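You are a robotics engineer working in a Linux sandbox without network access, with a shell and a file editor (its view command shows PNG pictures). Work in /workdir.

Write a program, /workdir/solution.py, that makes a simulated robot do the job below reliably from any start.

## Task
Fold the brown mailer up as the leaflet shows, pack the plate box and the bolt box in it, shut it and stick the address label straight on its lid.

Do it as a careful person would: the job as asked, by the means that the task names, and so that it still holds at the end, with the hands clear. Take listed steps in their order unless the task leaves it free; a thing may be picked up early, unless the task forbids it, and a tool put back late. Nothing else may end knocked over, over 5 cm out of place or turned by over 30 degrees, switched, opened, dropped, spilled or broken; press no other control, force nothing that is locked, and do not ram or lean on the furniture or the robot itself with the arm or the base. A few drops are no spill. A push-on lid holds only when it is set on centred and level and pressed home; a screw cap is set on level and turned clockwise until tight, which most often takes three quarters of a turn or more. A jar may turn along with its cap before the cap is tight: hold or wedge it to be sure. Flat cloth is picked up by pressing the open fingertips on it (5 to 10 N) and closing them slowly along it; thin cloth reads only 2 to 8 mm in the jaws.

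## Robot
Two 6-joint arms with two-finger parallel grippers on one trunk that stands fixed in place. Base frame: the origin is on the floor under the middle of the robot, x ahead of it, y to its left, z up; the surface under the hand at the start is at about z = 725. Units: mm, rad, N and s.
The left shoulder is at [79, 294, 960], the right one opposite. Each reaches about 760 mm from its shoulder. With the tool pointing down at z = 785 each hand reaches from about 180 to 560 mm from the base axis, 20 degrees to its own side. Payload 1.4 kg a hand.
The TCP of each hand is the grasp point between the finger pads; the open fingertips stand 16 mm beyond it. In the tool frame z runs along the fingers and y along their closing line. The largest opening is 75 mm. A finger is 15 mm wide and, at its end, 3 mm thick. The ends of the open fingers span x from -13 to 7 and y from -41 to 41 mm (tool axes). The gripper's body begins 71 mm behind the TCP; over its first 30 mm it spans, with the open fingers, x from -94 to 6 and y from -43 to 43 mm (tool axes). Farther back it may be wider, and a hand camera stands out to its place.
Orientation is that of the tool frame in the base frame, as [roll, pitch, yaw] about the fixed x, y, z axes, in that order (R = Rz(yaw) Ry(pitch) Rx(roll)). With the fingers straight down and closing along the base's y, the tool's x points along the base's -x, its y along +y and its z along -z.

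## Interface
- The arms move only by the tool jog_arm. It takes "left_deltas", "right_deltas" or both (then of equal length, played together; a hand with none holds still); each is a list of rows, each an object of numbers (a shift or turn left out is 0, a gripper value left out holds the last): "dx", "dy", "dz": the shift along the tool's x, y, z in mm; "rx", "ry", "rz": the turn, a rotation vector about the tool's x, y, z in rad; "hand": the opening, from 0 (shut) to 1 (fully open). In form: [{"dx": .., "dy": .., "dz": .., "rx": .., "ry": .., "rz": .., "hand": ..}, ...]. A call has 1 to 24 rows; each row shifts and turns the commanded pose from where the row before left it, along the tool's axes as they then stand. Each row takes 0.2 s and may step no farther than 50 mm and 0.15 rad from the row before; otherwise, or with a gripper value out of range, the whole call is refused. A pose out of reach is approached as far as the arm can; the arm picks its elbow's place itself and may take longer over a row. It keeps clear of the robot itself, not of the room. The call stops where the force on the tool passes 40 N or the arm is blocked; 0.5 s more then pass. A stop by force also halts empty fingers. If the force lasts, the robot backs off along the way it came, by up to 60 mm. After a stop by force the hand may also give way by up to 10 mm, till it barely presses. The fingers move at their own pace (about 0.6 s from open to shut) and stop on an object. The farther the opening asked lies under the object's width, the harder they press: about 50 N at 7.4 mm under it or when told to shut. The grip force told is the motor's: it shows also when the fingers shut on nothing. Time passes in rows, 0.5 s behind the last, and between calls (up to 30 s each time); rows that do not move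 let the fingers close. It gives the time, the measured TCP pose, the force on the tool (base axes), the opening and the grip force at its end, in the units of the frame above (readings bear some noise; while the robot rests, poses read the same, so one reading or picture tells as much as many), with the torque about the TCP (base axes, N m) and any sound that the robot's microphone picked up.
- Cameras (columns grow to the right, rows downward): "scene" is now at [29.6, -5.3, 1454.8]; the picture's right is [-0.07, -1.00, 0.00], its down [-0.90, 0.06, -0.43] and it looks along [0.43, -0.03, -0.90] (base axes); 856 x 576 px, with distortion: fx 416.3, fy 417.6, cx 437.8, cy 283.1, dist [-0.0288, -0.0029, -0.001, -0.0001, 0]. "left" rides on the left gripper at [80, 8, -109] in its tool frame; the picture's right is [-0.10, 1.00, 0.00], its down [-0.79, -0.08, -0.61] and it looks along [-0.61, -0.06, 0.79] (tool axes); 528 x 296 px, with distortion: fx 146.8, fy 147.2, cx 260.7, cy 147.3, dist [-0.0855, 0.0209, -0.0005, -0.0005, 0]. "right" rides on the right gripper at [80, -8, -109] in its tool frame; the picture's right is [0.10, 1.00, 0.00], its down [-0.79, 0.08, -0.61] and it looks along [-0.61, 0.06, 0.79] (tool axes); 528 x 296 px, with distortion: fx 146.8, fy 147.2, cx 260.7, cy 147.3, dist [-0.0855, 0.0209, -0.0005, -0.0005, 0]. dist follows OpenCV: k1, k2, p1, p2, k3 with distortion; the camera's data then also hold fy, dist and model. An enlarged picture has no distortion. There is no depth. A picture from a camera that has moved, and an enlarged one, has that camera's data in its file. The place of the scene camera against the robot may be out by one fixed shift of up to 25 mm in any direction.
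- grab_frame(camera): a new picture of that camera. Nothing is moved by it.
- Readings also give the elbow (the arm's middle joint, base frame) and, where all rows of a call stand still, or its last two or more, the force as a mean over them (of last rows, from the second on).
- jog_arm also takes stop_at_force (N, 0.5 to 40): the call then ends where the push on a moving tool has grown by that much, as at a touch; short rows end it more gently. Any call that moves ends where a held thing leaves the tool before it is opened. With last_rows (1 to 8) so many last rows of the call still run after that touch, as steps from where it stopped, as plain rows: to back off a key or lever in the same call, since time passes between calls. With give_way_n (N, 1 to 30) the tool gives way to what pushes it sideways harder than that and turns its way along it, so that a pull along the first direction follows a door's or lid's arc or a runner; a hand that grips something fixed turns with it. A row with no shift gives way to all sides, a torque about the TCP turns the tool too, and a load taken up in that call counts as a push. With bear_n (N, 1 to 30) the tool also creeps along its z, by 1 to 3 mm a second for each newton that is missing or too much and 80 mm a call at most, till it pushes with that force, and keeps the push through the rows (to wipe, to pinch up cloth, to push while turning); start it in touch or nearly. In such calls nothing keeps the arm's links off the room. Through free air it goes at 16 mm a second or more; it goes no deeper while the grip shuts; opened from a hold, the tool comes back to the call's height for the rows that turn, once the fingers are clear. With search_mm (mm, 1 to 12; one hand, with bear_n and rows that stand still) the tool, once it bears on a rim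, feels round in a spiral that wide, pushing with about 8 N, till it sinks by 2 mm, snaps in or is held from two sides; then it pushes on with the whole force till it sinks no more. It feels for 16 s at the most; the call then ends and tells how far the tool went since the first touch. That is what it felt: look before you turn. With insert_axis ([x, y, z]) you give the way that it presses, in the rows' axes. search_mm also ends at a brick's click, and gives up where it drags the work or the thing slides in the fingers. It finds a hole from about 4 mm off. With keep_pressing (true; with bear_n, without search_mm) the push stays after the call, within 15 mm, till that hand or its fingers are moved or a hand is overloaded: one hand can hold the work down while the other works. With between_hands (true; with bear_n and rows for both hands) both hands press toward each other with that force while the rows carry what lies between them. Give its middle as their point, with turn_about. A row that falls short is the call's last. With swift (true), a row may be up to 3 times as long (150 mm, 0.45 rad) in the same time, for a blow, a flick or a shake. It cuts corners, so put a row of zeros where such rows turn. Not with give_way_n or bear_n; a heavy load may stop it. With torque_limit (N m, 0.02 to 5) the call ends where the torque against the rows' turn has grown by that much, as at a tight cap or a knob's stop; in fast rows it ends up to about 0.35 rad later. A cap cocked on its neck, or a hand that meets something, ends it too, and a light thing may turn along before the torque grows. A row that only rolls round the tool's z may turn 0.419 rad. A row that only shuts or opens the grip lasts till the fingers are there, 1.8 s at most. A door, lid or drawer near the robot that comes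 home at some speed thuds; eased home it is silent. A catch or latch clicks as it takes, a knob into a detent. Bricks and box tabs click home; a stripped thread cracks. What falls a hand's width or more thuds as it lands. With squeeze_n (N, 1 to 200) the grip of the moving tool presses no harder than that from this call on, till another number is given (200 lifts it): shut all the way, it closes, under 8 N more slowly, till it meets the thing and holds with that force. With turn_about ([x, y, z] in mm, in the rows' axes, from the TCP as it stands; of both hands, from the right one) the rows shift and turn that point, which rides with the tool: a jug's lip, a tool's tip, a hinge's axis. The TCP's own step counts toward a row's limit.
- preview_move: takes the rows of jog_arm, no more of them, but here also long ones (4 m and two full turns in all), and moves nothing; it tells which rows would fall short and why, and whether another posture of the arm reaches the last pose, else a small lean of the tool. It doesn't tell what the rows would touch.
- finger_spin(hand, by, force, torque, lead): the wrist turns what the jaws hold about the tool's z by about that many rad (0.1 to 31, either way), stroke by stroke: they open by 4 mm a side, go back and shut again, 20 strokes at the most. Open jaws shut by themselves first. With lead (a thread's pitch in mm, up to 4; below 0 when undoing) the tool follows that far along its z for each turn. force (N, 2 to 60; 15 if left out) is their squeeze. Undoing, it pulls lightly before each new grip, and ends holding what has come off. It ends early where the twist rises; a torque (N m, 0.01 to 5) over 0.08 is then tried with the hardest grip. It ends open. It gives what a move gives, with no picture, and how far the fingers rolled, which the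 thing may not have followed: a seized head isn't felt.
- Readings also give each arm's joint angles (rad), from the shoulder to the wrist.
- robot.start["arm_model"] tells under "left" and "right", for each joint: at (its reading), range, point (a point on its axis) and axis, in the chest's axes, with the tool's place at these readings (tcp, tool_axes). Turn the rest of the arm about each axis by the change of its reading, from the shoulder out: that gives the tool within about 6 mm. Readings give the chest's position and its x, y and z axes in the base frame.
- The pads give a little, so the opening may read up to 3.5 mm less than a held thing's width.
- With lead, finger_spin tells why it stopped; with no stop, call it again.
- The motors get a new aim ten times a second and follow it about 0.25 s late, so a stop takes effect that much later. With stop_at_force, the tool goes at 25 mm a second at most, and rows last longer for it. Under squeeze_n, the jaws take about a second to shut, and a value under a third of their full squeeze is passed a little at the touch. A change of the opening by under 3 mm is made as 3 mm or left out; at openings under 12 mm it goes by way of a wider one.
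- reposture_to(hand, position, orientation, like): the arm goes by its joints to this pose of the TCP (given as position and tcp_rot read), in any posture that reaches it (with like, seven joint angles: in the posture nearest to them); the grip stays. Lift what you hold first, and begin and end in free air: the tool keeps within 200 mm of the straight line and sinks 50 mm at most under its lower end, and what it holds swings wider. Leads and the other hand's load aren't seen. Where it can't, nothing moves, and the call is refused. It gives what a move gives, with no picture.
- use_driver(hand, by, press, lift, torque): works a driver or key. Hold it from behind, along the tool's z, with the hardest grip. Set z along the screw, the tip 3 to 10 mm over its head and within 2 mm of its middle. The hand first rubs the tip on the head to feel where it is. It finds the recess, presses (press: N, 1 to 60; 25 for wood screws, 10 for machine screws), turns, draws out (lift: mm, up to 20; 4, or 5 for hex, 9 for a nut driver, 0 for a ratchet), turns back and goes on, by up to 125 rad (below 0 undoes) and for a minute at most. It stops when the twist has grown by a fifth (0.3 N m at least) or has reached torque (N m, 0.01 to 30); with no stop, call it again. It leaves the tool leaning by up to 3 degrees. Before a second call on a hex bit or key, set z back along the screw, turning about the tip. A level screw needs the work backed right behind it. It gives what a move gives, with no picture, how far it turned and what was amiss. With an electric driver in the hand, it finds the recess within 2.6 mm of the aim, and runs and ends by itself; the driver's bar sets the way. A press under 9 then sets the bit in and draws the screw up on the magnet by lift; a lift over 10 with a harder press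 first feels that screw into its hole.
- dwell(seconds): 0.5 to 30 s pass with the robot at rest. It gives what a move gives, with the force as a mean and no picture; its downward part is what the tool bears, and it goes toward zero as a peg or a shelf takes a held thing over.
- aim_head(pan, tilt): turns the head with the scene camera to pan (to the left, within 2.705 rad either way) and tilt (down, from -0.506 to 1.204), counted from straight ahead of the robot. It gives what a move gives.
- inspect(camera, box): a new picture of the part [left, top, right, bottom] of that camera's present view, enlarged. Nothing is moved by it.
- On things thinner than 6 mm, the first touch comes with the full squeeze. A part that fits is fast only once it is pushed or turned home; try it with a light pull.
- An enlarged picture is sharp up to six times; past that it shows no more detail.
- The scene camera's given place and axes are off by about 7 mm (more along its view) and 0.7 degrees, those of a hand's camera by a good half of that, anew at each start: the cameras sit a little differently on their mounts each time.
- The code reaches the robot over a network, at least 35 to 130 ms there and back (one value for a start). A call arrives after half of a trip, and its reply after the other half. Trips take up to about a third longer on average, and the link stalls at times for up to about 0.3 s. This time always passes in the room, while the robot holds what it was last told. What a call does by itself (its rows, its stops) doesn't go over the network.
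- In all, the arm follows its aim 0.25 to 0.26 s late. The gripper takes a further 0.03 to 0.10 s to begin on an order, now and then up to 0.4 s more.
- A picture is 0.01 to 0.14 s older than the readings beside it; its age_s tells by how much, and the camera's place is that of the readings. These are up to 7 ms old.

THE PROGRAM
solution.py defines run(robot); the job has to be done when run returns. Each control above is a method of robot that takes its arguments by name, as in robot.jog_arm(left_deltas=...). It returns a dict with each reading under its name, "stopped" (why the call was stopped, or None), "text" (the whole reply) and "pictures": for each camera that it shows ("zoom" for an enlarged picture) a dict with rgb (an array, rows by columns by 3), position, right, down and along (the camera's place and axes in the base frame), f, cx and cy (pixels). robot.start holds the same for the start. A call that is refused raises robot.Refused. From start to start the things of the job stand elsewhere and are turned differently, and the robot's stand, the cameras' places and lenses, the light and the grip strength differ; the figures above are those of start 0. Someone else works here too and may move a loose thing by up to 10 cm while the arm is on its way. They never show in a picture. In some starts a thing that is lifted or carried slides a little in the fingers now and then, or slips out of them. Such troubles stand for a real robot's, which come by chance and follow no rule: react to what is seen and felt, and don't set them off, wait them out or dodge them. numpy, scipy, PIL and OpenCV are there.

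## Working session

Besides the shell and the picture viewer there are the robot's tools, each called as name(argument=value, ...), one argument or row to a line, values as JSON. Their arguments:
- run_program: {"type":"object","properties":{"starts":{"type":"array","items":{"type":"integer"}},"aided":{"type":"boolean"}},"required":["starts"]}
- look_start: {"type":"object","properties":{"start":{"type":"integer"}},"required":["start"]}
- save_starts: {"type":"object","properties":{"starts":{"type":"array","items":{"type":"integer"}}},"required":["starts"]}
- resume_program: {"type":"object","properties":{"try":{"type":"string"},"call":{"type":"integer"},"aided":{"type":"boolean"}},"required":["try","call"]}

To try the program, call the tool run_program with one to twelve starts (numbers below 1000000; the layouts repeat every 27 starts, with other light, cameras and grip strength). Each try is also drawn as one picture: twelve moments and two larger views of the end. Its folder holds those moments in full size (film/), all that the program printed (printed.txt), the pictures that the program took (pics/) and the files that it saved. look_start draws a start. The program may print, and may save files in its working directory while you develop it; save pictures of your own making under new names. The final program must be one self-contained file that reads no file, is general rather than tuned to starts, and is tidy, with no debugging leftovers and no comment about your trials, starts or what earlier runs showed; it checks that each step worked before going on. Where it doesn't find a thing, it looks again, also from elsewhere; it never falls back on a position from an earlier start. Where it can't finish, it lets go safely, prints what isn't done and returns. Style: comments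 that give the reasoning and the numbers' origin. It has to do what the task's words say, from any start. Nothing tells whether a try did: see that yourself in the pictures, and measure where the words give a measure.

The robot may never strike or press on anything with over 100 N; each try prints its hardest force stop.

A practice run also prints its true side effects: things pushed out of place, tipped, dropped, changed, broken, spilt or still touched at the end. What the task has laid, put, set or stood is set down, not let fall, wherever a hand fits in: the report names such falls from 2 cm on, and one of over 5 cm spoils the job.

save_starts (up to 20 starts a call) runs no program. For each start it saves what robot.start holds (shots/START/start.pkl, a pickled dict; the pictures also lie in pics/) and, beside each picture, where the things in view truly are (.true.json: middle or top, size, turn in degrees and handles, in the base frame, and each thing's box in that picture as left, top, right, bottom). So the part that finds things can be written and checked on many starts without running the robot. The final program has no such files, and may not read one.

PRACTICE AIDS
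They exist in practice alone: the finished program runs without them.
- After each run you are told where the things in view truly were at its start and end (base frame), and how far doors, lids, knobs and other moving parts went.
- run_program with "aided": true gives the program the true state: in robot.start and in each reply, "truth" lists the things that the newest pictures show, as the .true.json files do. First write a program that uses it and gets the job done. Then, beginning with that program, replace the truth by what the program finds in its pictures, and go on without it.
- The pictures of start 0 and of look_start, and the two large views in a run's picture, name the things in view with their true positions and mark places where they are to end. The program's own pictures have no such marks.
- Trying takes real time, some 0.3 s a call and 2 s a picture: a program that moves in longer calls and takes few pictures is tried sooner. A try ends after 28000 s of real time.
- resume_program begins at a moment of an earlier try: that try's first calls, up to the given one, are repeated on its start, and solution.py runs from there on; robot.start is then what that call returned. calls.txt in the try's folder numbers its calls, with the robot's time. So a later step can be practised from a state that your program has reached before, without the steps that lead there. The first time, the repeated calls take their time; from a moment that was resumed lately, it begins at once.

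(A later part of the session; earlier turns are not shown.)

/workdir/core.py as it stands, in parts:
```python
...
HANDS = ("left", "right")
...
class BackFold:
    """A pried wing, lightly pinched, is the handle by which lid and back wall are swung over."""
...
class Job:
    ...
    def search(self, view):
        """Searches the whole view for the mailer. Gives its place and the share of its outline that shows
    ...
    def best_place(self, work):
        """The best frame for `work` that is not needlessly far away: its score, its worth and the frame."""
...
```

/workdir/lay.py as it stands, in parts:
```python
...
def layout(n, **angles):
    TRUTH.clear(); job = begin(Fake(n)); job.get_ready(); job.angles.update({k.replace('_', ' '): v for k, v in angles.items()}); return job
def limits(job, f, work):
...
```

```bash
cd /workdir; W=135 X="look share|sight" ./V 115_start10 '^106[0-9] ' 34; echo; W=135 X="look share|sight|true" ./V 115_start10 '^== 1151' 14
```

```text
1060 close_side l e[3 2 0] F[1 1 14] w9/28 r e[-8 -6 -6] F[1 -0 3] w38/1 | Rinner=116 Router=89 Rtop=10
1062 close_side l e[3 2 0] F[0 1 15] w9/28 r e[-10 -1 10] F[1 -3 4] w16/15 | Rbe=90 Rfe=90 Rinner=133 Router=90 Rtop=30
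1064 latch_side l e[3 2 0] F[1 2 16] w9/28 r e[-2 -2 -1] F[3 -1 5] w14/13 | Rinner=130 Rtop=37
1066 latch_side l e[3 2 0] F[0 1 15] w9/27 r e[-6 -1 -2] F[2 -1 8] w13/8 | Rinner=126 Rtop=46
1068 latch_side l e[3 2 0] F[1 0 17] w9/28 r e[-5 -2 -12] F[-1 1 8] w13/5 | Rinner=123 Rtop=54
1070 latch_side l e[4 2 0] F[1 2 14] w9/28 r e[-4 -3 -8] F[1 1 19] w10/6 | Rinner=120 Rtop=60
1071 latch_side l e[3 2 0] F[1 1 14] w9/27 r e[-4 -1 -1] F[2 0 23] w10/6 
1072 latch_side l e[3 2 0] F[1 2 14] w9/28 r e[-5 -1 0] F[4 -0 25] w10/16 | Rinner=118 Rtop=62
1074 latch_side l e[3 2 0] F[-0 1 14] w9/28 r e[-7 -0 -0] F[5 -1 24] w12/18 | Rinner=114 Rtop=66
1075 latch_side l e[3 2 0] F[1 1 15] w9/28 r e[-9 -0 -1] F[6 -3 23] w15/20 | Rinner=110 Rtop=70
1076 latch_side l e[3 2 0] F[0 1 14] w9/28 r e[-11 1 -1] F[4 -3 23] w19/18 | Rinner=105 Rtop=75
1078 latch_side l e[3 2 0] F[-1 -0 16] w9/28 r e[-12 -0 -1] F[4 -2 23] w21/20 | Rinner=102 Rtop=78
1079s heard: click, click
1079 latch_side l e[3 2 0] F[1 2 14] w9/28 r e[-14 0 -1] F[6 -3 23] w23/19 | Rinner=100 Rtop=80
1081s stopped in row 4 (right hand): the held thing left the tool; the commanded pose is now the measured one
1085 latch_side l e[4 2 -0] F[0 1 14] w9/27 r e[-4 0 1] F[-2 -0 22] w21/0 
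1088 release l e[5 3 3] F[2 -1 3] w30/0 
1090 let_go l e[-1 -4 -6] F[-1 1 -2] w30/0 
1096 latch_side r e[-2 2 2] F[-1 -2 16] w9/31 | Rinner=96 Rtop=85
1098 latch_side r e[-8 1 -0] F[2 -3 12] w9/32 | front=89 M[413 112 727]-89
 true/seen Rbe=90/90 Rfe=90/80! Rinner=95/97 Router=90/90 Rtop=85/82 | err [-5 7] 0.7
== 1098s plate box packed
 arranged [408 119] -88 worth [-75 24 -3 23 12 19]
1108 release r e[0 2 2] F[-0 -1 1] w30/0 | M[411 108 755]-88
1110 let_go r e[ 2 -3 -10] F[0 0 -1] w30/0 | M[411 97 726]-89
 grip plate box (0, 180, 0, 0) [25 8 35]
1122 settle l e[-1 -3 -0] F[-0 -0 -0] w68/0 
1123 settle l e[-2 -5 -1] F[-0 -1 0] w68/0 
1124 settle l e[-2 -3 -2] F[0 1 -1] w68/0 
1125 settle l e[-2 -3 -3] F[-0 -0 0] w68/0 
 hover [-27 26 -0] -0.3 share 0.91
1127 pick l e[-2 -3 1] F[0 -1 1] w68/0 
1131 pick l e[-2 -3 -1] F[-0 -1 2] w45/16 
1132 put_in l e[-1 -7 -6] F[0 -0 -4] w45/16 

== 1151s plate box packed RETRY
 arranged [405 104] -88 worth [-88 25 -16 24 12 19]
 grip plate box (0, 180, 0, 0) [25 8 34]
1164 settle l e[-1 -4 -0] F[-0 -1 -1] w68/0 
1165 settle l e[-1 -5 -1] F[0 -1 -0] w68/0 
1166 settle l e[-2 -5 -2] F[0 0 1] w68/0 
 hover [-24 26 -0] -0.2 share 0.86
1168 pick l e[-1 -3 1] F[0 0 1] w68/0 
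1171 pick l e[-1 -3 -1] F[-0 1 -0] w45/16 
1173 put_in l e[-1 -6 -7] F[-0 -1 -3] w45/16 
1174s stopped in row 3 (left hand): the held thing left the tool; the commanded pose is now the measured one
 approach 0.73
 BLOCKED the plate box is not packed: the box is not between the fingers
1182 recover l e[-1 -1 -5] F[-1 -0 -1] w14/0 
```

```bash
cd /workdir; awk '/wing folded/{f=1} f' runs/115_start25/log.txt | grep -vE "travel|pusher|true/seen|approach|look share 0.[789].*-?[0-9]\.[0-9]$" | sed -E 's/ +/ /g' | cut -c1-150 | head -24; cat src/q_shut.py src/r_label.py src/f_label.py
```

```text
== 1242s left wing folded in
 arrange from [413. 77.] -59 worth [-75.] to [415. 100.] -82 worth 26
 route cost 12 space 60
 arranged [417. 95.] -80 worth [25.]
== 1298s right wing folded in
 arrange from [417. 94.] -81 worth [-320.] to [370. 0.] -82 worth 22
 route cost 20 space 60
 arranged [374. 8.] -80 worth [18.]
 search 0.44 [356. 4. 725.] -80
 label grips 12:-1/-15/180 12:-1/-15/0 12:-1/-30/0 12:-1/-30/180 11:-1/0/180 11:-1/0/0
 arrange from [370. 8.] -81 worth [-141. -73. -166. -320. -73.] to [445. 20.] -66 worth 24
 route cost 16 space 60
 arranged [429. 24.] -63 worth [-25. -88. -73. -74. 15.]
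== 1379s tuck folded
== 1415s lid shut
== 1459s label on the lid
 label grips 12:-1/-15/0 12:-1/-15/180 12:-1/-30/0 12:-1/-30/180 11:-1/0/0 11:-1/0/180
 arrange from [414. 26.] -63 worth [-133. -67. -119. -117. -112.] to [460. 20.] -58 worth 26
 route cost 8 space 60
 BLOCKED arrange: the mailer is out of reach
 arrange from [413. 26.] -63 worth [-135. -69. -121. -119. -114.] to [460. 20.] -58 worth 26
 route cost 8 space 60
 BLOCKED arrange: the mailer is out of reach
 arrange from [413. 26.] -63 worth [-135. -69. -121. -119. -114.] to [460. 20.] -58 worth 26

    # ------------------------------------------------------------ shutting

    def hold_front(self):
        """The right hand pinches the front wall and presses it down."""
        if self.holding:
            return
        grip = front_grip()
        self.approach("right", grip.moved(55 * UP))
        self.play("right", [grip], step=12)
        self.play("right", [grip.moved(0, 0)] * 4, squeeze_n=30)
        self.rig.go({"right": self.rig.here("right").moved(0, 0, -14 * UP)}, step=8, squeeze_n=200)
        self.holding = "right"

    def fold_wing(self, hand):
        rig = self.rig
        self.arrange(WingFold(hand, self.angles).work)
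        self.release()
        move = WingFold(hand, self.angles)
        grip = lambda *a: move.grip(*a).placed(self.mailer)
        self.approach(hand, move.grip(move.first, 40, 55))
        mend = rig.settle(hand, grip(move.first, 40))
        rig.go({hand: [mend(grip(move.first))] * 3}, squeeze_n=200)
        self.trace("pinched", hand)
        rig.go({hand: [mend(grip(a)) for a in np.linspace(move.first, move.over, 20)]}, swing=0.14)
        rig.wait(5)
        self.trace("over", hand)
        rig.go({hand: [grip(a) for a in np.linspace(move.over, 88, 8)] + [grip(88, 36)] * 2 + [grip(88, 36, 55)]}, swing=0.14)
        self.angles[f"{hand} wing"] = 86

    def fold_tuck(self):
        self.hold_front()
        move = TuckFold(self.angles)
        self.travel("left", move.entry[0].placed(self.mailer))
        self.play("left", move.entry[1:], step=15)
        self.play("left", move.arc[:1] * 3, squeeze_n=200)
        self.trace("pinched", "left")
        self.play("left", move.arc, step=30, swing=0.09)
        self.rig.wait(7)
        self.trace("over", "left")
        self.play("left", move.forward, step=20)
        self.rig.wait(3)
        self.play("left", move.out, step=15)
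        self.angles = {**self.angles, "lid": -2, "tuck": 68}

    def fold_lid(self):
        self.hold_front()
        move = LidFold(dict(self.angles))
        self.travel("left", move.entry.placed(self.mailer))
        self.play("left", move.bend, step=10)
        self.angles.update({"lid": 10, "tuck": move.BENT})
        self.trace("bent", "left")
        self.release()
        self.track("left", move.carry, 3, step=12)
        self.trace("carried", "left")
        self.play("left", move.roll, swing=0.08)
        self.trace("rolled", "left")
        self.track("left", move.press, step=8)
        self.play("left", [move.pressing(90, 90, 62, force) for force in (8, 8, 14, 14)])
        self.rig.wait(5)
        self.trace(f"pressed {self.mailer.local(self.rig.tip('left', self.rig.aims['left'].at))}", "left")
        self.angles.update({"lid": 90, "tuck": 90})
        self.let_go("left", 110)

    def trace(self, tag, hand):
        pass

    # ------------------------------------------------------------ labelling

    def label_grips(self):
        """The right hand's best grips on the label where it lies."""
        feeder, options = Frame(self.blocks["label"].centre, self.blocks["label"].yaw), []
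        tree = cKDTree(np.vstack([cloud for name, cloud in self.things.items() if name != "label"]))
        for corner, lean, flip in itertools.product((1, -1), range(-45, 46, 15), (0, 180)):
            grip = LabelGrip(corner, lean, flip)
            aims = [a.placed(feeder) for a in (*grip.hooking(), *grip.peeling())]
            room = min(100 * self.reach("right", aims), self.clearance("right", aims, tree).min() + 16)
            # A corner from which the label would not peel comes last.
            options.append((min(room, 15) - 0.05 * abs(lean - 20 * corner) - 6 * self.peels.count(corner), grip))
        options.sort(key=lambda option: -option[0])
        self.note("label grips", *[f"{s:.0f}:{g.corner}/{g.lean}/{g.flip}" for s, g in options[:6]])
        return [grip for score, grip in options[:5] if score > options[0][0] - 5]

    def take_label(self, grip):
        rig, hand, block = self.rig, "right", self.blocks["label"]
        feeder = Frame(block.centre, block.yaw)
        hover, *hook = grip.hooking()
        self.travel(hand, hover.placed(feeder))
        mend = rig.settle(hand, hover.placed(feeder))
        view = self.view(hand)
        seen, matched, whole = fit_block(view, "label", block, (8, 8, 2, 0, 0, 4))
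        self.note(f"hover {(seen.centre - block.centre) * 10} {seen.yaw - block.yaw:.1f} share {matched:.2f} {whole:.2f}")
        self.seen_block(view, seen)
        if matched < 0.7:
            raise Blocked("the label has been moved")
        feeder = Frame(seen.centre, seen.yaw)
        self.peels.append(grip.corner)
        rig.go({hand: [mend(a.placed(feeder)) for a in hook]}, step=5)
        self.trace("hooked", hand)
        rig.go({hand: [mend(grip.pinching(PEEL, w).placed(feeder)) for w in np.r_[np.linspace(hover.opening, 0, 8), 0, 0]]}, squeeze_n=200)
        self.trace("pinched", hand)
        for aim in grip.peeling():
            rig.go({hand: mend(aim.placed(feeder))}, step=4)
            # A label that holds on keeps the soft arm back.
            self.note(f"peel lag {feeder.local(rig.tip(hand, aim.at)) - aim.point}")
            if np.linalg.norm(rig.tip(hand, aim.at) - feeder(aim.point)) > 22:
                rig.go({hand: [mend(grip.pinching(PEEL, w).placed(feeder)) for w in (0, 20, 20)]}, step=6)
                raise Blocked("the label does not peel")
        self.trace("peeled", hand)
        del self.things["label"]

    def dab(self, points, force):
        """Presses on each of the points (mailer frame) with a shut fingertip of the left hand. It draws
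        towards the front as it does so: a push the other way lets the tuck jump out."""
        rig, options = self.rig, [[Aim(p, R, 0, at=fingertip(R, UP, -2)).placed(self.mailer) for p in points] for R in ATTITUDES if R[2, 2] < -0.85]
        aims = max(options, key=lambda aims: min(self.reach("left", [a.moved(up * UP) for a in aims for up in (0, 50)]), 0.3) - 0.3 * aims[0].R[2, 2])
        self.approach("left", aims[0].moved(35 * UP).placed(self.mailer.inverse()))
        mend, push = rig.settle("left", aims[0].moved(15 * UP)), self.mailer.R @ vec(0, -2.5, -force)
        for aim in map(mend, aims):
            rig.go({"left": [aim.moved(12 * UP), aim, aim.moved(0, force=-6 * UP)] + [aim.moved(0, force=push)] * 3 + [aim, aim.moved(12 * UP)]}, step=10)
        self.let_go("left", 35)

    def lay_label(self, grip):
        rig, hand, spot = self.rig, "right", Frame(self.mailer(LABEL_SPOT), self.mailer.yaw)
        hover, *lay = [a.placed(spot) for a in grip.laying()]
        held = grip.held()
        self.carry(hand, held, grip.laying()[0].moved(LABEL_SPOT + 25 * UP))
        mend = rig.settle(hand, hover)
        p, R = rig.pose(hand)
        block = Block(p + R @ held.centre, R @ held.R, held.size)
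        view = self.view("scene", block.points())
        seen, matched, whole = fit_block(view, "label", block, (8, 8, 1, 2, 2, 8))
        self.note(f"held {(seen.centre - block.centre) @ block.R * 10} {np.degrees(rotvec(block.R.T @ seen.R)) * 10} share {matched:.2f} {whole:.2f}")
        self.seen_block(view, seen)
        if whole < 0.3:
            if not self.sight(["label"]) and np.linalg.norm(self.blocks["label"].centre - block.centre) > 100:
                raise Blocked("the label is not in the hand")
            seen = block
        # Slide and turn the hand in the label's plane till the label lies as planned.
        slip = Frame((seen.centre - block.centre) @ block.R * (1 - UP), np.degrees(rotvec(block.R.T @ seen.R))[2])
        undo = Frame(-slip.origin @ slip.R, -slip.yaw)
        aims = [mend(a.placed(undo).placed(spot)) for a in grip.laying() + [grip.pinching(SLOPE, 20)]]
        rig.go({hand: aims[0]})
        self.trace("hover", hand)
        rig.go({hand: aims[1:5]}, step=4)
        self.trace("laid", hand)
        rig.go({hand: [aims[-1]] * 3})
        self.trace("open", hand)
        rig.go({hand: [aims[-1].moved(a.point - aims[4].point) for a in aims[5:7]]}, step=5)
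        self.trace("away", hand)

    def stick_label(self):
        self.survey(["label"])
        grips = self.label_grips()
        grip = grips[self.arrange(*[grip.work for grip in grips])]
        self.take_label(grip)
        self.lay_label(grip)

    def labelled(self):
        self.survey(["label"])
        return self.contains(self.blocks["label"])


# ---------------------------------------------------------------- holding the label

# Where the leaflet shows the label's middle: on the shut lid, clear of the print by its hinge (mailer frame).
LABEL_SPOT = vec(4, -9, 64)
# The label stands 25 mm over its feeder's edge, and the fingers take about half of that.
OVERHANG, BITE = 25, 13
# The fingers' slope as they lay the label down; at this the scene camera still sees its face.
SLOPE = 28
# The label lets go of its feeder once it is bent back by this much; at half of it the feeder is dragged along.
PEEL = 69


class LabelGrip:
    """A pinch on a corner of the label's overhang; from a corner it peels easily, from the middle it lifts
    the feeder. All aims are in the frame of the label lying flat."""

    def __init__(self, corner, lean, flip):
        self.corner, self.lean, self.flip = corner, lean, flip
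        self.hinge = Hinge(vec(32 * corner, OVERHANG - SIZES["label"][1] / 2, 0), vec(0, -1, 0))
        self.work = {"right": [aim.moved(LABEL_SPOT) for aim in self.laying()[::2]]}

    def finger(self, point, angle, opening):
        """The tip of the finger on the glued side at `point`."""
        R = self.hinge.astride(angle, vec(-1, 0, 0), self.lean) @ yawed(self.flip)
        return Aim(point, R, opening, at=TIP - vec(0, np.sign(R[:, 1] @ self.hinge.normal(angle)) * opening / 2, 0))

    def pinching(self, angle, opening=0):
        return self.finger(self.hinge.at(angle, OVERHANG - BITE), angle, opening)

    def hooking(self, angle=PEEL):
        """The lower finger meets the label's edge and carries it up round the feeder's edge, with the
        upper one opened just enough to pass over the feeder."""
        hinge, opening = self.hinge, min((BITE * sin(angle) + 18) / cos(angle), OPEN)
        arc = [hinge.at(a, OVERHANG - 1) - BITE * hinge.along(angle) for a in np.linspace(0, angle, 5)]
        before = arc[0] - 8 * hinge.normal(angle)
        return [self.finger(point, angle, opening) for point in (before + 25 * hinge.along(angle), before, *arc)]

    def peeling(self, angle=PEEL):
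        return [self.pinching(angle).moved(vec(0, back, up)) for back, up in ((3, 8), (28, 45), (28, 75))]

    def held(self):
        """The label in the tool's frame: it stands out flat between the fingers."""
        aim = self.pinching(0)
        return Block(-aim.tcp @ aim.R, aim.R.T, SIZES["label"])

    def laying(self):
        """The far edge comes down first, then the label is rolled down towards the fingers."""
        span = SIZES["label"][1] - OVERHANG
        arc = [self.pinching(SLOPE).moved(span * vec(0, 1 - cos(a), sin(a))) for a in np.linspace(SLOPE, 0, 4)]
        return [arc[0].moved(15 * UP), *arc, arc[-1].moved(vec(0, -25, 0)), arc[-1].moved(vec(0, -45, 30))]
```

```bash
cd /workdir; grep -E "arrange|route|slide|slid" runs/115_start14/log.txt | sed -n '14,30p' | sed -E 's/ +/ /g' | cut -c1-140; cat lay.py; sed -n '/^class BackFold/,/^class SideRoll/p' src/g_moves.py; python3 -c "
import cv2,numpy as np
ims=[cv2.resize(cv2.imread(f'shots/{s}/pics/000_scene.png'),(642,432)) for s in (14,13,4,26)]
cv2.imwrite('tmp/a.jpg',np.vstack([np.hstack(ims[:2]),np.hstack(ims[2:])]))"
```

```text
 arrange from [412. 161.] -84 worth [-244.] to [385. 140.] -82 worth -26
 route cost 8 space 38
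 slide 4 of 4 worth 50 25 [-75. 147.] [ 0. 0. -10.] 22 [149. -41.] [ 0. 0. -10.]
 slid miss [-3. -1. 0.] bias [-1. -1. 0.] miss [-2. -2. 0.] bias [-1. -1. 0.]
 arrange from [393. 149.] -83 worth [-97.] to [385. 140.] -82 worth -26
 route cost 4 space 50
 slide 3 of 3 worth 50 25 [-75. 147.] [ 0. 0. -10.] 22 [149. -41.] [ 0. 0. -10.]
 slid miss [-7. -5. 0.] bias [-2. -1. 0.] miss [-5. 0. 0.] bias [-1. -0. 0.]
 arrange from [393. 148.] -83 worth [-94.] to [385. 140.] -82 worth -26
 route cost 4 space 50
 slide 3 of 3 worth 50 25 [-75. 147.] [ 0. 0. -10.] 22 [149. -41.] [ 0. 0. -10.]
 slid miss [-8. -4. 0.] bias [-2. -1. 0.] miss [-4. 0. 0.] bias [-1. -0. 0.]
 arrange from [392. 148.] -83 worth [-91.] to [385. 140.] -82 worth -26
 route cost 4 space 50
 slide 3 of 3 worth 50 25 [-75. 147.] [ 0. 0. -10.] 22 [149. -41.] [ 0. 0. -10.]
 slid miss [-7. -4. 0.] bias [-2. -1. 0.] miss [-4. -1. 0.] bias [-1. -0. 0.]
 arrange from [392. 148.] -83 worth [-90.] to [385. 140.] -82 worth -26
# offline jobs for each layout: from lay import *; job = layout(n)
import os, sys, pickle, glob, json
os.environ['DRY'] = '1'; sys.path.insert(0, '/workdir')
exec(open('/workdir/core.py').read() + open('/workdir/devlayer.py').read())
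src = open('/workdir/dry.py').read()
import dev as _d
_ns = {}; exec(src[:src.index("D='/workdir/tmp/dry'")], _ns); Fake = _ns['Fake']
os.makedirs('/workdir/tmp/lay', exist_ok=True); os.chdir('/workdir/tmp/lay')
def layout(n, **angles):
    TRUTH.clear(); job = begin(Fake(n)); job.get_ready(); job.angles.update({k.replace('_', ' '): v for k, v in angles.items()}); return job
def limits(job, f, work):
    out = [f'space {job.space(f[None])[0] + 5:.0f}']
    for h, aims in work.items():
        arm = job.rig.arms[h]; o = []
        for a in aims:
            a0 = a; a = a.placed(f); best = (1e9,)
            for tag, (p, R) in (('', (a.tcp, a.R)), ('c', arm.command(a))):
                q, m, _ = arm.solve(p, R); mm = job.rig.margin(h, p, R); lim = np.minimum(q - arm.range[:, 0], arm.range[:, 1] - q)
                k = 'body' if mm < m - 1e-6 else 'far' if m < lim.min() - 1e-6 else f'j{lim.argmin() + 1}'
                best = min(best, (100 * mm + 4 * (tag == 'c'), k + tag))
            c, r = arm_balls(arm, a.tcp, a.R, a.opening)
            for n, cloud in job.things.items(): best = min(best, ((cKDTree(cloud).query(c)[0] - r).min(), n[:4]))
            o.append(f'{best[0]:.0f}{best[1]}' if best[0] < 16 else '.')
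        out.append(h[0] + ': ' + ' '.join(o))
    return ' | '.join(out)
class BackFold:
    """A pried wing, lightly pinched, is the handle by which lid and back wall are swung over."""

    def __init__(self, hand, over=142):
        self.hand, self.over = hand, over
        self.pry = Pry(hand, crease(f"{hand} wing", {}, y=202), 54.5, AWAY, 42)
        self.entry = [self.grip(0, 0, 50, 76, 30), self.grip(0, 0, 50, 68, 4), self.grip(0, 0, 50, 24, 4)]
        self.first, self.second = self.arc(3, 20, 84), self.arc(46, 84, over)
        # The other hand must be able to stand on the base, and then on its side flap.
        self.work = {hand: self.entry + self.first[::3] + self.second[::-3],
                     OTHER[hand]: [mirrored(OTHER[hand], *stand, 62, 26) for stand in ((0, -25, CARD, 90, 12, -90), (-148, -19, CARD, 0, 24, 0))]}

    def grip(self, angle, force=0.0, opening=0, radius=22, under=None):
        # The wing bends and turns in the pinch on the way, which keeps the wrist within its range.
        lean, bend = np.interp(angle, (0, 20, 85, 125), (26, 20, -25, -42)), np.interp(angle, (0, 70, 142), (27, 24, -12))
        wall, wing = crease("back", {}), crease(f"{self.hand} wing", {"back": angle}, y=192)
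        R = wing.astride(bend, wall.along(angle), lean)
        point = wing.at(bend, radius, 2) if under is None else wing.at(0, radius, -under)
        return Aim(point, R, opening, force * wall.normal(angle), fingertip(R, -wing.normal(bend), opening))

    def arc(self, start, loaded, end):
        return [self.grip(a, np.interp(a, (start, loaded), (0.3, 2.6))) for a in np.linspace(start, end, int((end - start) / 8) + 1)]


class SideRoll:
```

View /workdir/tmp/a.jpg

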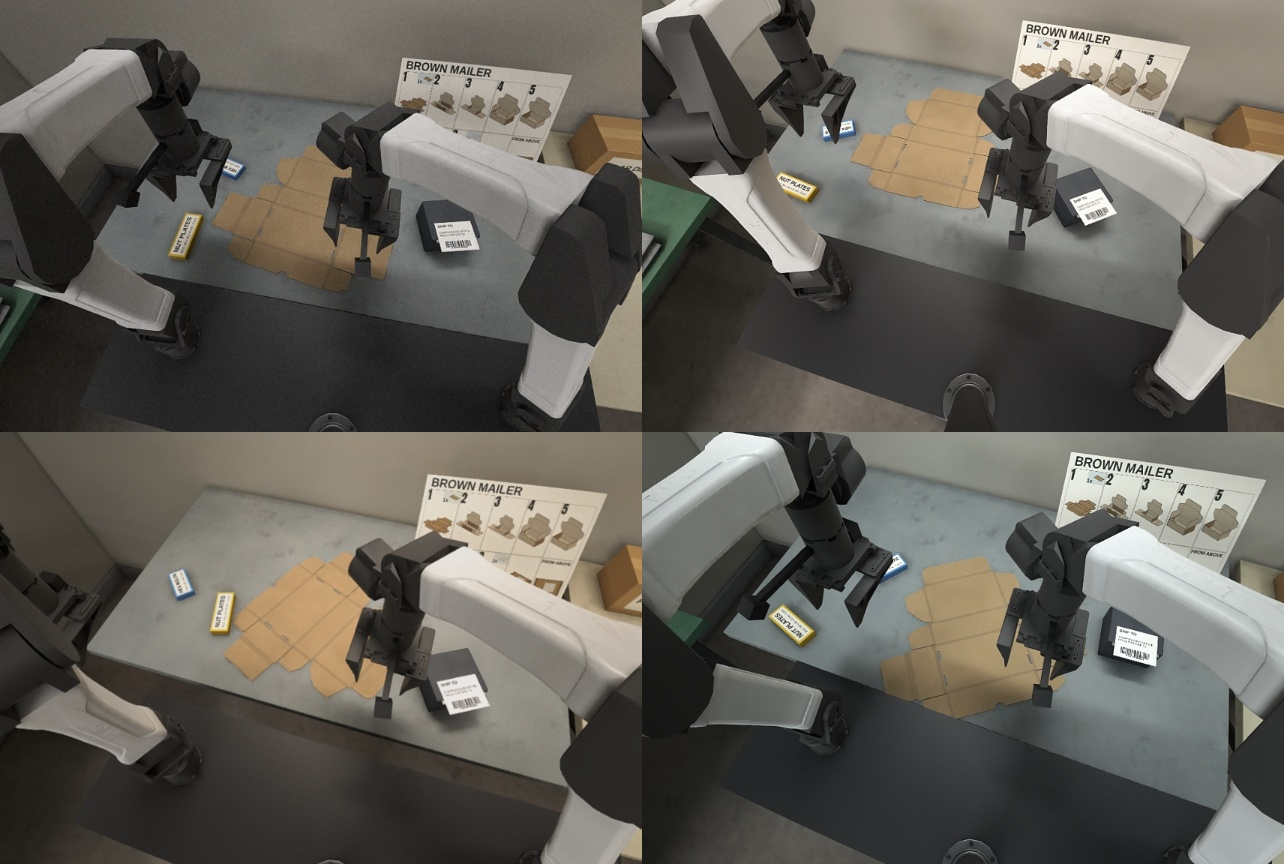

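```bash
cd /workdir; cat > t24.py <<'EOF'
from lay import *
import sys
for n in (14, 15, 26, 11, 13, 4, 2):
    job = layout(n, front=80, left_inner=16, right_inner=16)
    job.note = lambda *a: None
    for hand in HANDS:
        m = BackFold(hand)
        s, w, f = job.best_place(m.work)
        keep = dict(job.things)
        for k in ('plate box', 'bolt box'): job.things.pop(k)
        s2, w2, f2 = job.best_place(m.work); job.things = keep
        print(n, hand[0], f'{w:.0f}', f.origin[:2], f'{f.yaw:.0f}', limits(job, f, m.work), f'|| no boxes {w2:.0f}', f2.origin[:2], f'{f2.yaw:.0f}', flush=True)
EOF
python3 t24.py 2>&1 | grep -E "^[0-9]+ [lr] " | cut -c1-210
```

```text
14 l -14 [385. 140.] -82 space 33 | l: . -2bolt 7bolt 0bolt . . . 2bodyc . . . . | r: 10far 12j6 || no boxes -14 [385. 140.] -82
14 r 9 [370. 160.] -90 space 37 | r: . 13feed . 10feed . . . . . . . . | l: . 7plat || no boxes 21 [430. 280.] -106
15 l -14 [385. 140.] -82 space 34 | l: . . . . . . . 2bodyc . . . . | r: 9far 12j6 || no boxes -14 [385. 140.] -82
15 r -19 [430. 260.] -114 space 12 | r: 5feed 9feed . . . . . 3bodyc . . . . | l: . 0far || no boxes 20 [430. 280.] -106
26 l -14 [385. 140.] -82 space 20 | l: . 0bolt . 8bolt . . . 2bodyc . . . . | r: 10far 9feed || no boxes -14 [385. 140.] -82
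26 r 15 [370. 220.] -90 space 29 | r: . 15feed . . . . . . . . . . | l: . . || no boxes 21 [430. 260.] -106
11 l -2 [415. 100.] -90 space 22 | l: . 0bolt . 8bolt . . . 8j6 . . . . | r: . 7j6 || no boxes 4 [415. 100.] -82
11 r 1 [445. -40.] -114 space 7 | r: . . 12feed . . . . 14j3 . . . . | l: . . || no boxes -14 [370. 280.] -90
13 l 1 [355.   0.] -98 space 7 | l: . . . . . . . 12j3 . . . . | r: 13bodyc 8labe || no boxes 1 [355.   0.] -98
13 r 18 [400. 280.] -98 space 45 | r: . . . . . . . . . . . . | l: . . || no boxes 18 [370. 260.] -90
4 l 7 [460.  80.] -66 space 9 | l: . . . . . . . 10j3 . . . . | r: . . || no boxes 7 [460.  80.] -66
4 r 3 [475. 200.] -106 space 8 | r: . . 12leaf 10leaf . 15feed . . . . . . | l: . 4plat || no boxes 26 [415. 280.] -98
2 l 9 [445.  40.] -66 space 10 | l: . . . . . . . 14j3 . . . . | r: . . || no boxes 14 [430. 100.] -82
2 r 7 [355.  80.] -74 space 14 | r: 9leaf 10leaf . . . . . . . . . . | l: . 10bodyc || no boxes 25 [385. 140.] -90
```

```bash
cd /workdir; W=120 X="look share|sight" ./V 115_start3 '^116[5-9] ' 15; echo; W=120 X="look share|sight" ./V 115_start17 '^101[5-9] ' 9; echo; W=130 X="look share|sight" ./V 115_start19 '^== .*front wall stand' 16;  sed -n '/^class FrontFold/,/^class BackFold/p' src/g_moves.py
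```

```text
1166 latch_side l e[-2 -7 -1] F[-4 -5 28] w14/18 r[-1 -0 21] | Linner=119 Ltop=61
1168 latch_side l e[1 -6 1] F[-2 -3 27] w17/20 r[-0 1 22] | Linner=116 Ltop=64
1170 latch_side l e[2 -6 -1] F[-4 -5 28] w20/18 r[-0 0 21] | front=83 Linner=113 Ltop=67
1171 latch_side l e[4 -6 -0] F[-3 -5 28] w22/17 r[-1 -0 20] | Linner=111 Ltop=69
1172 latch_side l e[5 -5 0] F[-2 -5 27] w24/18 r[-0 0 20] | Linner=109 Ltop=71
1174 latch_side l e[7 -4 -2] F[-1 -4 26] w28/17 r[-1 -1 20] | Linner=107 Ltop=73
1176 latch_side l e[-1 -3 5] F[-1 -5 18] w15/6 r[-1 1 20] | back=83
1178 latch_side l e[-2 -4 -1] F[0 -2 21] w14/6 r[-0 -0 20] 
1180 latch_side l e[-4 -5 -1] F[-2 -1 24] w14/9 r[-1 -0 21] 
1181 latch_side l e[-5 -6 0] F[-5 -3 27] w10/22 r[-0 -0 20] 
1184s stopped in row 6 (left hand): the arm was blocked; the commanded pose is now the measured one
 BLOCKED the left side wall is not locked: stopped in row 6 (left hand): the arm was blocked; the commanded pose is now 
1186 recover l e[-6 -8 -11] F[-1 1 -1] w26/0 r[1 0 -1] | M[472 11 726]-80
1189 recover r e[4 -5 -9] F[0 -0 -0] w75/0 
 true/seen Lfe=90/90 Linner=106/119! Louter=90/87 Ltop=73/28! | err [2 -1] -0.6

1015 latch_side l e[6 1 0] F[-2 -4 26] w28/19 r[-1 -0 21] | Linner=105 Ltop=75
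1017 latch_side l e[-2 2 5] F[1 -4 17] w16/6 r[1 -2 21] | Linner=107 Ltop=73
1019 latch_side l e[-4 -1 -1] F[-0 -4 22] w14/7 r[1 -1 21] | front=84
1021 latch_side l e[-6 -2 -1] F[1 -2 24] w14/7 r[2 -1 21] 
1022 latch_side l e[-8 -0 -0] F[-4 -3 27] w10/20 r[1 -1 21] 
1024 latch_side l e[-2 0 -1] F[-6 -3 26] w15/24 r[0 0 22] | back=84 Linner=101 Ltop=79
1026s heard: click, click stopped in row 5 (left hand): the arm was blocked; the commanded pose is now the measured one
 BLOCKED the left side wall is not locked: stopped in row 5 (left hand): the arm was blocked; the commanded pose is now 
1029 recover l e[-5 -6 -10] F[-1 -0 -0] w35/0 r[-0 1 2] | front=87 Lbe=90 Linner=100 M[433 17 727]-83

== 426s front wall stand
 arrange from [437 -78] -83 worth [ 13 -110] to [460 -80] -82 worth 26
 route cost 4 space 36
 slide 3 of 3 worth 50 18 [-75 147] [4 -4 -9] 25 [149 -41] [ 0 0 -10]
 approach 0.92
448 draw l e[-3 8 -1] F[0 -1 8] w0/34 
450 draw l e[-1 0 -2] F[-1 -2 16] w0/35 
452 draw r e[4 -1 -2] F[-0 3 10] w0/35 
453 draw r e[0 -0 -1] F[-0 2 15] w0/36 
454 draw l e[-3 -1 -2] F[-1 -1 14] w0/35 r e[ 2 -12 -2] F[-0 -7 13] w0/36 
456 draw l e[-4 5 -2] F[-3 -5 12] w0/35 r e[3 -7 -2] F[-1 -7 13] w0/36 | M[462 -82 727]-83
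457 draw l e[2 -1 -4] F[-3 0 14] w0/35 r e[1 -7 -2] F[1 -6 14] w0/35 
459 draw l e[-4 4 -3] F[4 -0 14] w0/35 r e[2 -7 -2] F[0 -6 14] w0/35 
 slid miss [-4 -5 0] bias [-1 -1 0] miss [7 3 0] bias [2 1 0]
463 draw l e[-1 4 -7] F[1 0 -0] w0/34 r e[2 -4 -6] F[-0 0 -0] w0/36 
 true/seen | err [-11 2] 0.4
class FrontFold:
    """One finger goes under the pried front wall and pushes it over; the other stays ahead of the wall."""

    def __init__(self, hand, first=0, over=142):
        self.hand, side, hinge = hand, vec(-SIDE[hand], 0, 0), crease("front", {}, x=SIDE[hand] * 70)

        def finger(point, attack, force=None):
            R = hinge.astride(attack, side, 38)
            return Aim(point, R, 40, force, fingertip(R, hinge.flat, 40))
        # At about 140 degrees the ears meet the side flaps.
        self.arc = [finger(hinge.at(a, np.interp(a, (20, 60), (52, 45)), np.interp(a, (20, 60), (12, 2.5))), np.interp(a, (50, 130), (60, 90)),
                           np.interp(a, (25, 50), (2, 6)) * hinge.normal(a)) for a in np.linspace(max(first, 32), over, 16)]
        self.entry = [finger(hinge.at(0, r, -z), 60) for r, z in ((76, 50), (76, 36), (72, 8), (52, 8))]
        if first > 32:
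            self.entry = [self.arc[0].moved(out * hinge.along(first) - 10 * hinge.normal(first)) for out in (55, 0)]
        self.out = [finger(hinge.at(a, r, 6), 75) for a, r in ((120, 45), (100, 45), (78, 45), (80, 100))]
        self.work = {hand: self.entry + self.arc[1::2], OTHER[hand]: [mirrored(OTHER[hand], -35, 25, CARD, 120, 12, -90, 62, 22)]}
        self.shapes = [{"front": a} for a in (90, 120, over)]


class BackFold:
```

```bash
cd /workdir; for s in 3 10 17 19 25; do echo "-- $s"; grep -E "latch_side|heard|^== .*side wall l|stopped" runs/115_start$s/verbose.txt | python3 -c "
import sys,re
o='';hand='l'
for l in sys.stdin:
    if l.startswith('=='): hand=l.split()[2][0]; o+='\n '+hand+':'; continue
    if 'heard' in l: o+=' CLICK'
    if 'stopped' in l: o+=' STOP'+('h' if 'held' in l else 'b' if 'blocked' in l else 'F')
    m=re.search(' '+hand+r' e\[[^]]*\] F\[[^]]* (-?\d+)\] w(\d+)/(\d+)',l)
    t=re.search(r'[LR]top=(\d+)',l)
    if m: o+=f' {m[1]}N{m[2]}'+(f'>{t[1]}' if t else '')
print('\n'.join(x[:260] for x in o.split('\n')[:4]))"; done;  W=130 X="look share|sight|draw|slid" ./V 115_start19 '^46[5-9] ' 14
```

```text
-- 3

 l: 8N18>33 8N18>38 10N17>47 16N17>51 26N16>53 28N13>57 28N14>61 27N17>64 28N20>67 28N22>69 27N24>71 26N28>73 18N15 21N14 24N14 27N10 STOPb STOPb
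 l: STOPh 1N12>58 11N11>60 21N11>62 26N11 27N11>65 27N13>68 27N16>72 28N19>76 CLICK 28N22>80 25N22>93 20N10 16N10
 r: STOPh STOPh 7N13>53 12N11>61 18N12 24N12 26N12>62 25N14>66 25N16>70 25N20>75 24N23>79 CLICK 25N26>82 STOPh 23N22>88 19N10>94 15N10
-- 10
 STOPh
 l: 9N17>36 10N17>43 11N16>50 10N16>54 25N13>58 26N13 27N13 27N14>61 28N16>64 27N19>68 27N22>71 26N25>73 24N28>76 20N16 20N15 24N14 27N10 CLICK 27N15>82 22N22>86 17N9>90 15N10
 r: 5N14>37 8N13>46 8N13>54 19N10>60 23N10 25N10>62 24N12>66 23N15>70 23N19>75 23N21>78 CLICK 23N23>80 STOPh 22N21 16N9>85 12N9 STOPh
-- 17

 l: 8N34>12 8N35 13N35 18N35 18N35 18N35>15 19N35>18 21N35>19 20N35 21N36>21 21N36>23 9N32 12N31 15N30>28 17N29>31 19N26 21N26>38 20N27>46 20N23>52 4N17>54 19N13>58 26N13>60 28N13 26N14>62 26N17>66 28N19>68 27N23>71 27N24>72 26N28>75 17N16>73 22N14 24N14 27N10
 l: 9N13 16N10 23N10 27N10 30N10 30N10 31N13>85 29N17>90 30N20>94 30N22 30N25 30N28 STOPh 20N13 20N13 24N13 26N10 STOPb STOPb
 l: 8N13 14N10 22N10 26N10 29N10 29N10 30N13>94 30N16 29N20 30N22 29N24 29N27 21N14 21N14 24N14 27N10 STOPb STOPb
-- 19
 STOPh STOPb STOPb
 l: 9N17>38 8N16>45 11N16>53 20N13>57 23N12>60 26N12 26N13>63 25N16>67 25N19>69 24N21>72 25N24>74 25N26>76 15N14 19N14 22N13 25N10 CLICK 26N14>82 19N22>85 17N9>89 14N10
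 r: STOPh STOPh 5N13>51 5N11>58 14N11 14N11>60 19N11 22N11>62 22N13>66 24N16>69 23N19>74 23N21>79 CLICK 26N24>83 STOPh 25N22 16N9>87 14N10
 r: 7N13 26N10>91 29N10 STOPF STOPF
-- 25

 l: 10N34>17 11N36 16N35 20N34>20 19N34>22 20N33 21N33>24 22N34>28 22N34>30 22N35>33 23N35>35 24N35>38 4N29>41 11N27>45 15N28>48 23N28 25N11>55 24N14>60 25N22>63 27N26 20N16>61 23N16 26N16 26N16 29N15 30N16>63 29N18>66 28N21>69 29N24>71 29N26>73 28N30>76 STOPh
 r: STOPh STOPh 6N12>54 10N11>59 18N11 27N12>61 26N11 25N14>65 25N17>70 23N20>74 24N23>77 CLICK 25N25>80 STOPh 23N21 16N9>83 14N10
```

```bash
cd /workdir; W=140 X="look share|sight|draw|slid" ./V 115_start19 '^463 ' 20; W=140 X="look share|sight|draw|slid" ./V 115_start17 '^9[5-9][0-9] ' 20 | grep -E "close_side|latch|track" | tail -12
```

```text
 true/seen | err [-11 2] 0.4
 arranged [452 -80] -83 worth [ 23 -196]
 holder right free 29 apart 27 at [29 25 3] z [-0 -0 -10] x [-0 -10 0]
 approach 0.90
483 hold r[1 2 12] 
485 hold r[2 -2 24] 
488s stopped in row 9 (left hand): the arm was blocked (hand on something outside); the commanded pose is now the measured one
 BLOCKED the front wall does not stand: stopped in row 9 (left hand): the arm was blocked (hand on something outside); the commanded pose is
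491 recover l e[-5 1 -6] F[1 1 -1] w54/0 r[-0 -0 1] 
494 recover r e[-1 -1 -12] F[-0 0 -0] w75/0 
 true/seen | err [-12 2] 0.4
== 501s front wall stand RETRY
 arranged [451 -80] -83 worth [ 23 -193]
 holder right free 29 apart 27 at [29 25 3] z [-0 -0 -10] x [-0 -10 0]
 approach 0.91
519 hold r[0 -1 10] 
522 hold r[1 -3 24] 
524 fold_front l e[-2 1 -1] F[0 -1 1] w40/0 r[0 -2 24] 
526 track l e[-1 7 3] F[0 -2 -3] w40/2 r[1 2 24] | front=42
528 track l e[-1 13 6] F[-2 -4 -2] w41/2 r[1 3 24] | front=58
960 close_side l e[-5 -5 -7] F[0 0 2] w48/1 r[1 -3 21] 
961 close_side l e[-3 -5 -5] F[-1 -2 2] w43/0 r[1 -3 21] | Lbe=93 Lfe=96 Linner=101 Ltop=12
962 close_side l e[-2 -5 -4] F[-1 -0 3] w43/1 r[1 -3 21] 
962 close_side l e[-2 -4 -3] F[-1 -2 4] w43/0 r[1 -3 21] 
964 close_side l e[-0 -4 1] F[-4 -3 6] w37/22 r[1 -4 23] | Lbe=91 Lfe=92 Linner=109 Louter=91 Ltop=10
965 close_side l e[1 -3 3] F[-3 -4 7] w37/21 r[1 -3 23] 
965 close_side l e[2 -2 6] F[-4 -5 10] w37/20 r[0 -3 21] 
967 close_side l e[15 8 19] F[-6 -9 11] w34/53 r[1 -1 22] | Lfe=90 Linner=111 M[427 18 726]-85
968 latch_side l e[2 3 2] F[-3 -3 8] w34/37 r[0 -2 22] | Lfe=92 Ltop=12
970 latch_side l e[7 3 2] F[-1 -2 8] w35/11 r[2 -3 22] | Lfe=94 Linner=110
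972 latch_side l e[6 2 -2] F[-0 -1 13] w35/12 r[1 -1 21] 
974 latch_side l e[6 1 -1] F[0 -1 18] w35/10 r[-0 1 21] | back=72 Linner=112
```

```bash
cd /workdir; ls runs/115_start3/pics | tail -8 | tr '\n' ' '; python3 -c "
import cv2,glob,numpy as np
f=sorted(glob.glob('runs/115_start3/pics/*_scene.png'),key=lambda s:int(s.split('/')[-1].split('_')[0]))
cv2.imwrite('tmp/a.jpg',cv2.imread(f[-1])[60:420,150:700])"; cat src/e_things.py | sed -n '/^def locate_thing/,/^def locate_edge/p;/^SIZES/,/^class Block/p'; grep -E "bolt" runs/115_start3/log.txt | sed -E 's/ +/ /g' | cut -c1-120 | head
```

```text
789_scene.json 789_scene.png 791_scene.json 791_scene.png 792_scene.json 792_scene.png 793_zoom.json 793_zoom.png SIZES = {"plate box": (125, 46, 20), "bolt box": (95, 50, 19), "label": (90, 75, 0)}
# The label lies on top of its feeder: the feeder's size, and how far its middle is behind the label's.
FEEDER, FEEDER_BEHIND = (120, 118, 75), 46


class Block:
def locate_thing(view, name, floor, size=None):
    """Searches the view for the named thing, lying level on the height `floor`. Gives None if it does not show."""
    size = vec(*(size or SIZES[name]))
    chart = Map(view, floor + size[2] * 0.6, 2.5)
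    image = view.sample(tint(view, name), view.project(chart.points))
    if not chart.seen.any():
        return None
    level = np.median(image[chart.seen]) + (0.6 if name == "label" else 0.3)
    mask = cv2.morphologyEx(((image > level) & chart.seen).astype(np.uint8), cv2.MORPH_CLOSE, np.ones((3, 3)))
    best = 0.45, None
    for outline in cv2.findContours(mask, cv2.RETR_EXTERNAL, cv2.CHAIN_APPROX_NONE)[0]:
        (column, row), sides, angle = cv2.minAreaRect(outline)
        if not 0.3 < np.prod(sides) * chart.cell ** 2 / np.prod(size[:2]) < 2.5:
            continue
        centre = vec(*(Map.LOW + chart.cell * vec(row, column)), floor + size[2] / 2)
        for spin in (0, 90, -12, 12):
            guess = Block(centre, yawed(spin - angle + 90 * (sides[0] > sides[1])), size)
            block, matched, whole = fit_block(view, name, guess, (20, 20, 0, 0, 0, 20), (20, 14, 8, 5, 3, 2, 2))
            if name == "label":
                block = upright_label(view, block)
            if block is not None and matched > 0.7 and whole > best[0]:
                best = whole, block
    return best[1]


def upright_label(view, block):
    """Turns the block so that its y runs from the barcode to the address; None if it has no barcode."""
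    bands = block(np.array([[(x, y, 0) for x in range(-28, 29, 2) for y in ys] for ys in ((-22, -18, -14), (14, 18, 22), (-35, -34, -33))]))
    low, high, margin = view.sample(view.light, view.project(bands)).mean(1)
    # The barcode is half black, the band opposite to it nearly blank.
    if abs(high - low) < 0.15 or min(low, high) > margin - 0.15:
        return None
    return Block(block.centre, block.R @ yawed(180 * (high < low)), block.size)


def locate_edge(view, z):
 sight bolt box [546. 188. 735.] 17.6 share 1.00 local [ -44. -313. 10.] 57.4
 sight bolt box [546. 193. 734.] 17.7 share 1.00 local [ -44. -306. 9.] 57.1
 sight bolt box [548. 231. 734.] -25.4 share 1.00 local [-257. 134. 9.] 80.0
 sight bolt box [548. 224. 734.] -33.3 share 1.00 local [-195. 113. 9.] 47.8
== 1497s bolt box packed
CRASH GiveUp('the bolt box is not to be seen') run:2667 pack_boxes:2430 ensure:2364 <lambda>:2430 pack:2123 pick:2056 su
SNAP 20 1552s crash: Lwing=6 Rfe=90 Rinner=87 Router=90 Rtop=92 | [409.0, 56.0, 726.0] yaw -58 tilt 0 | plate [-6. 36. 1
```

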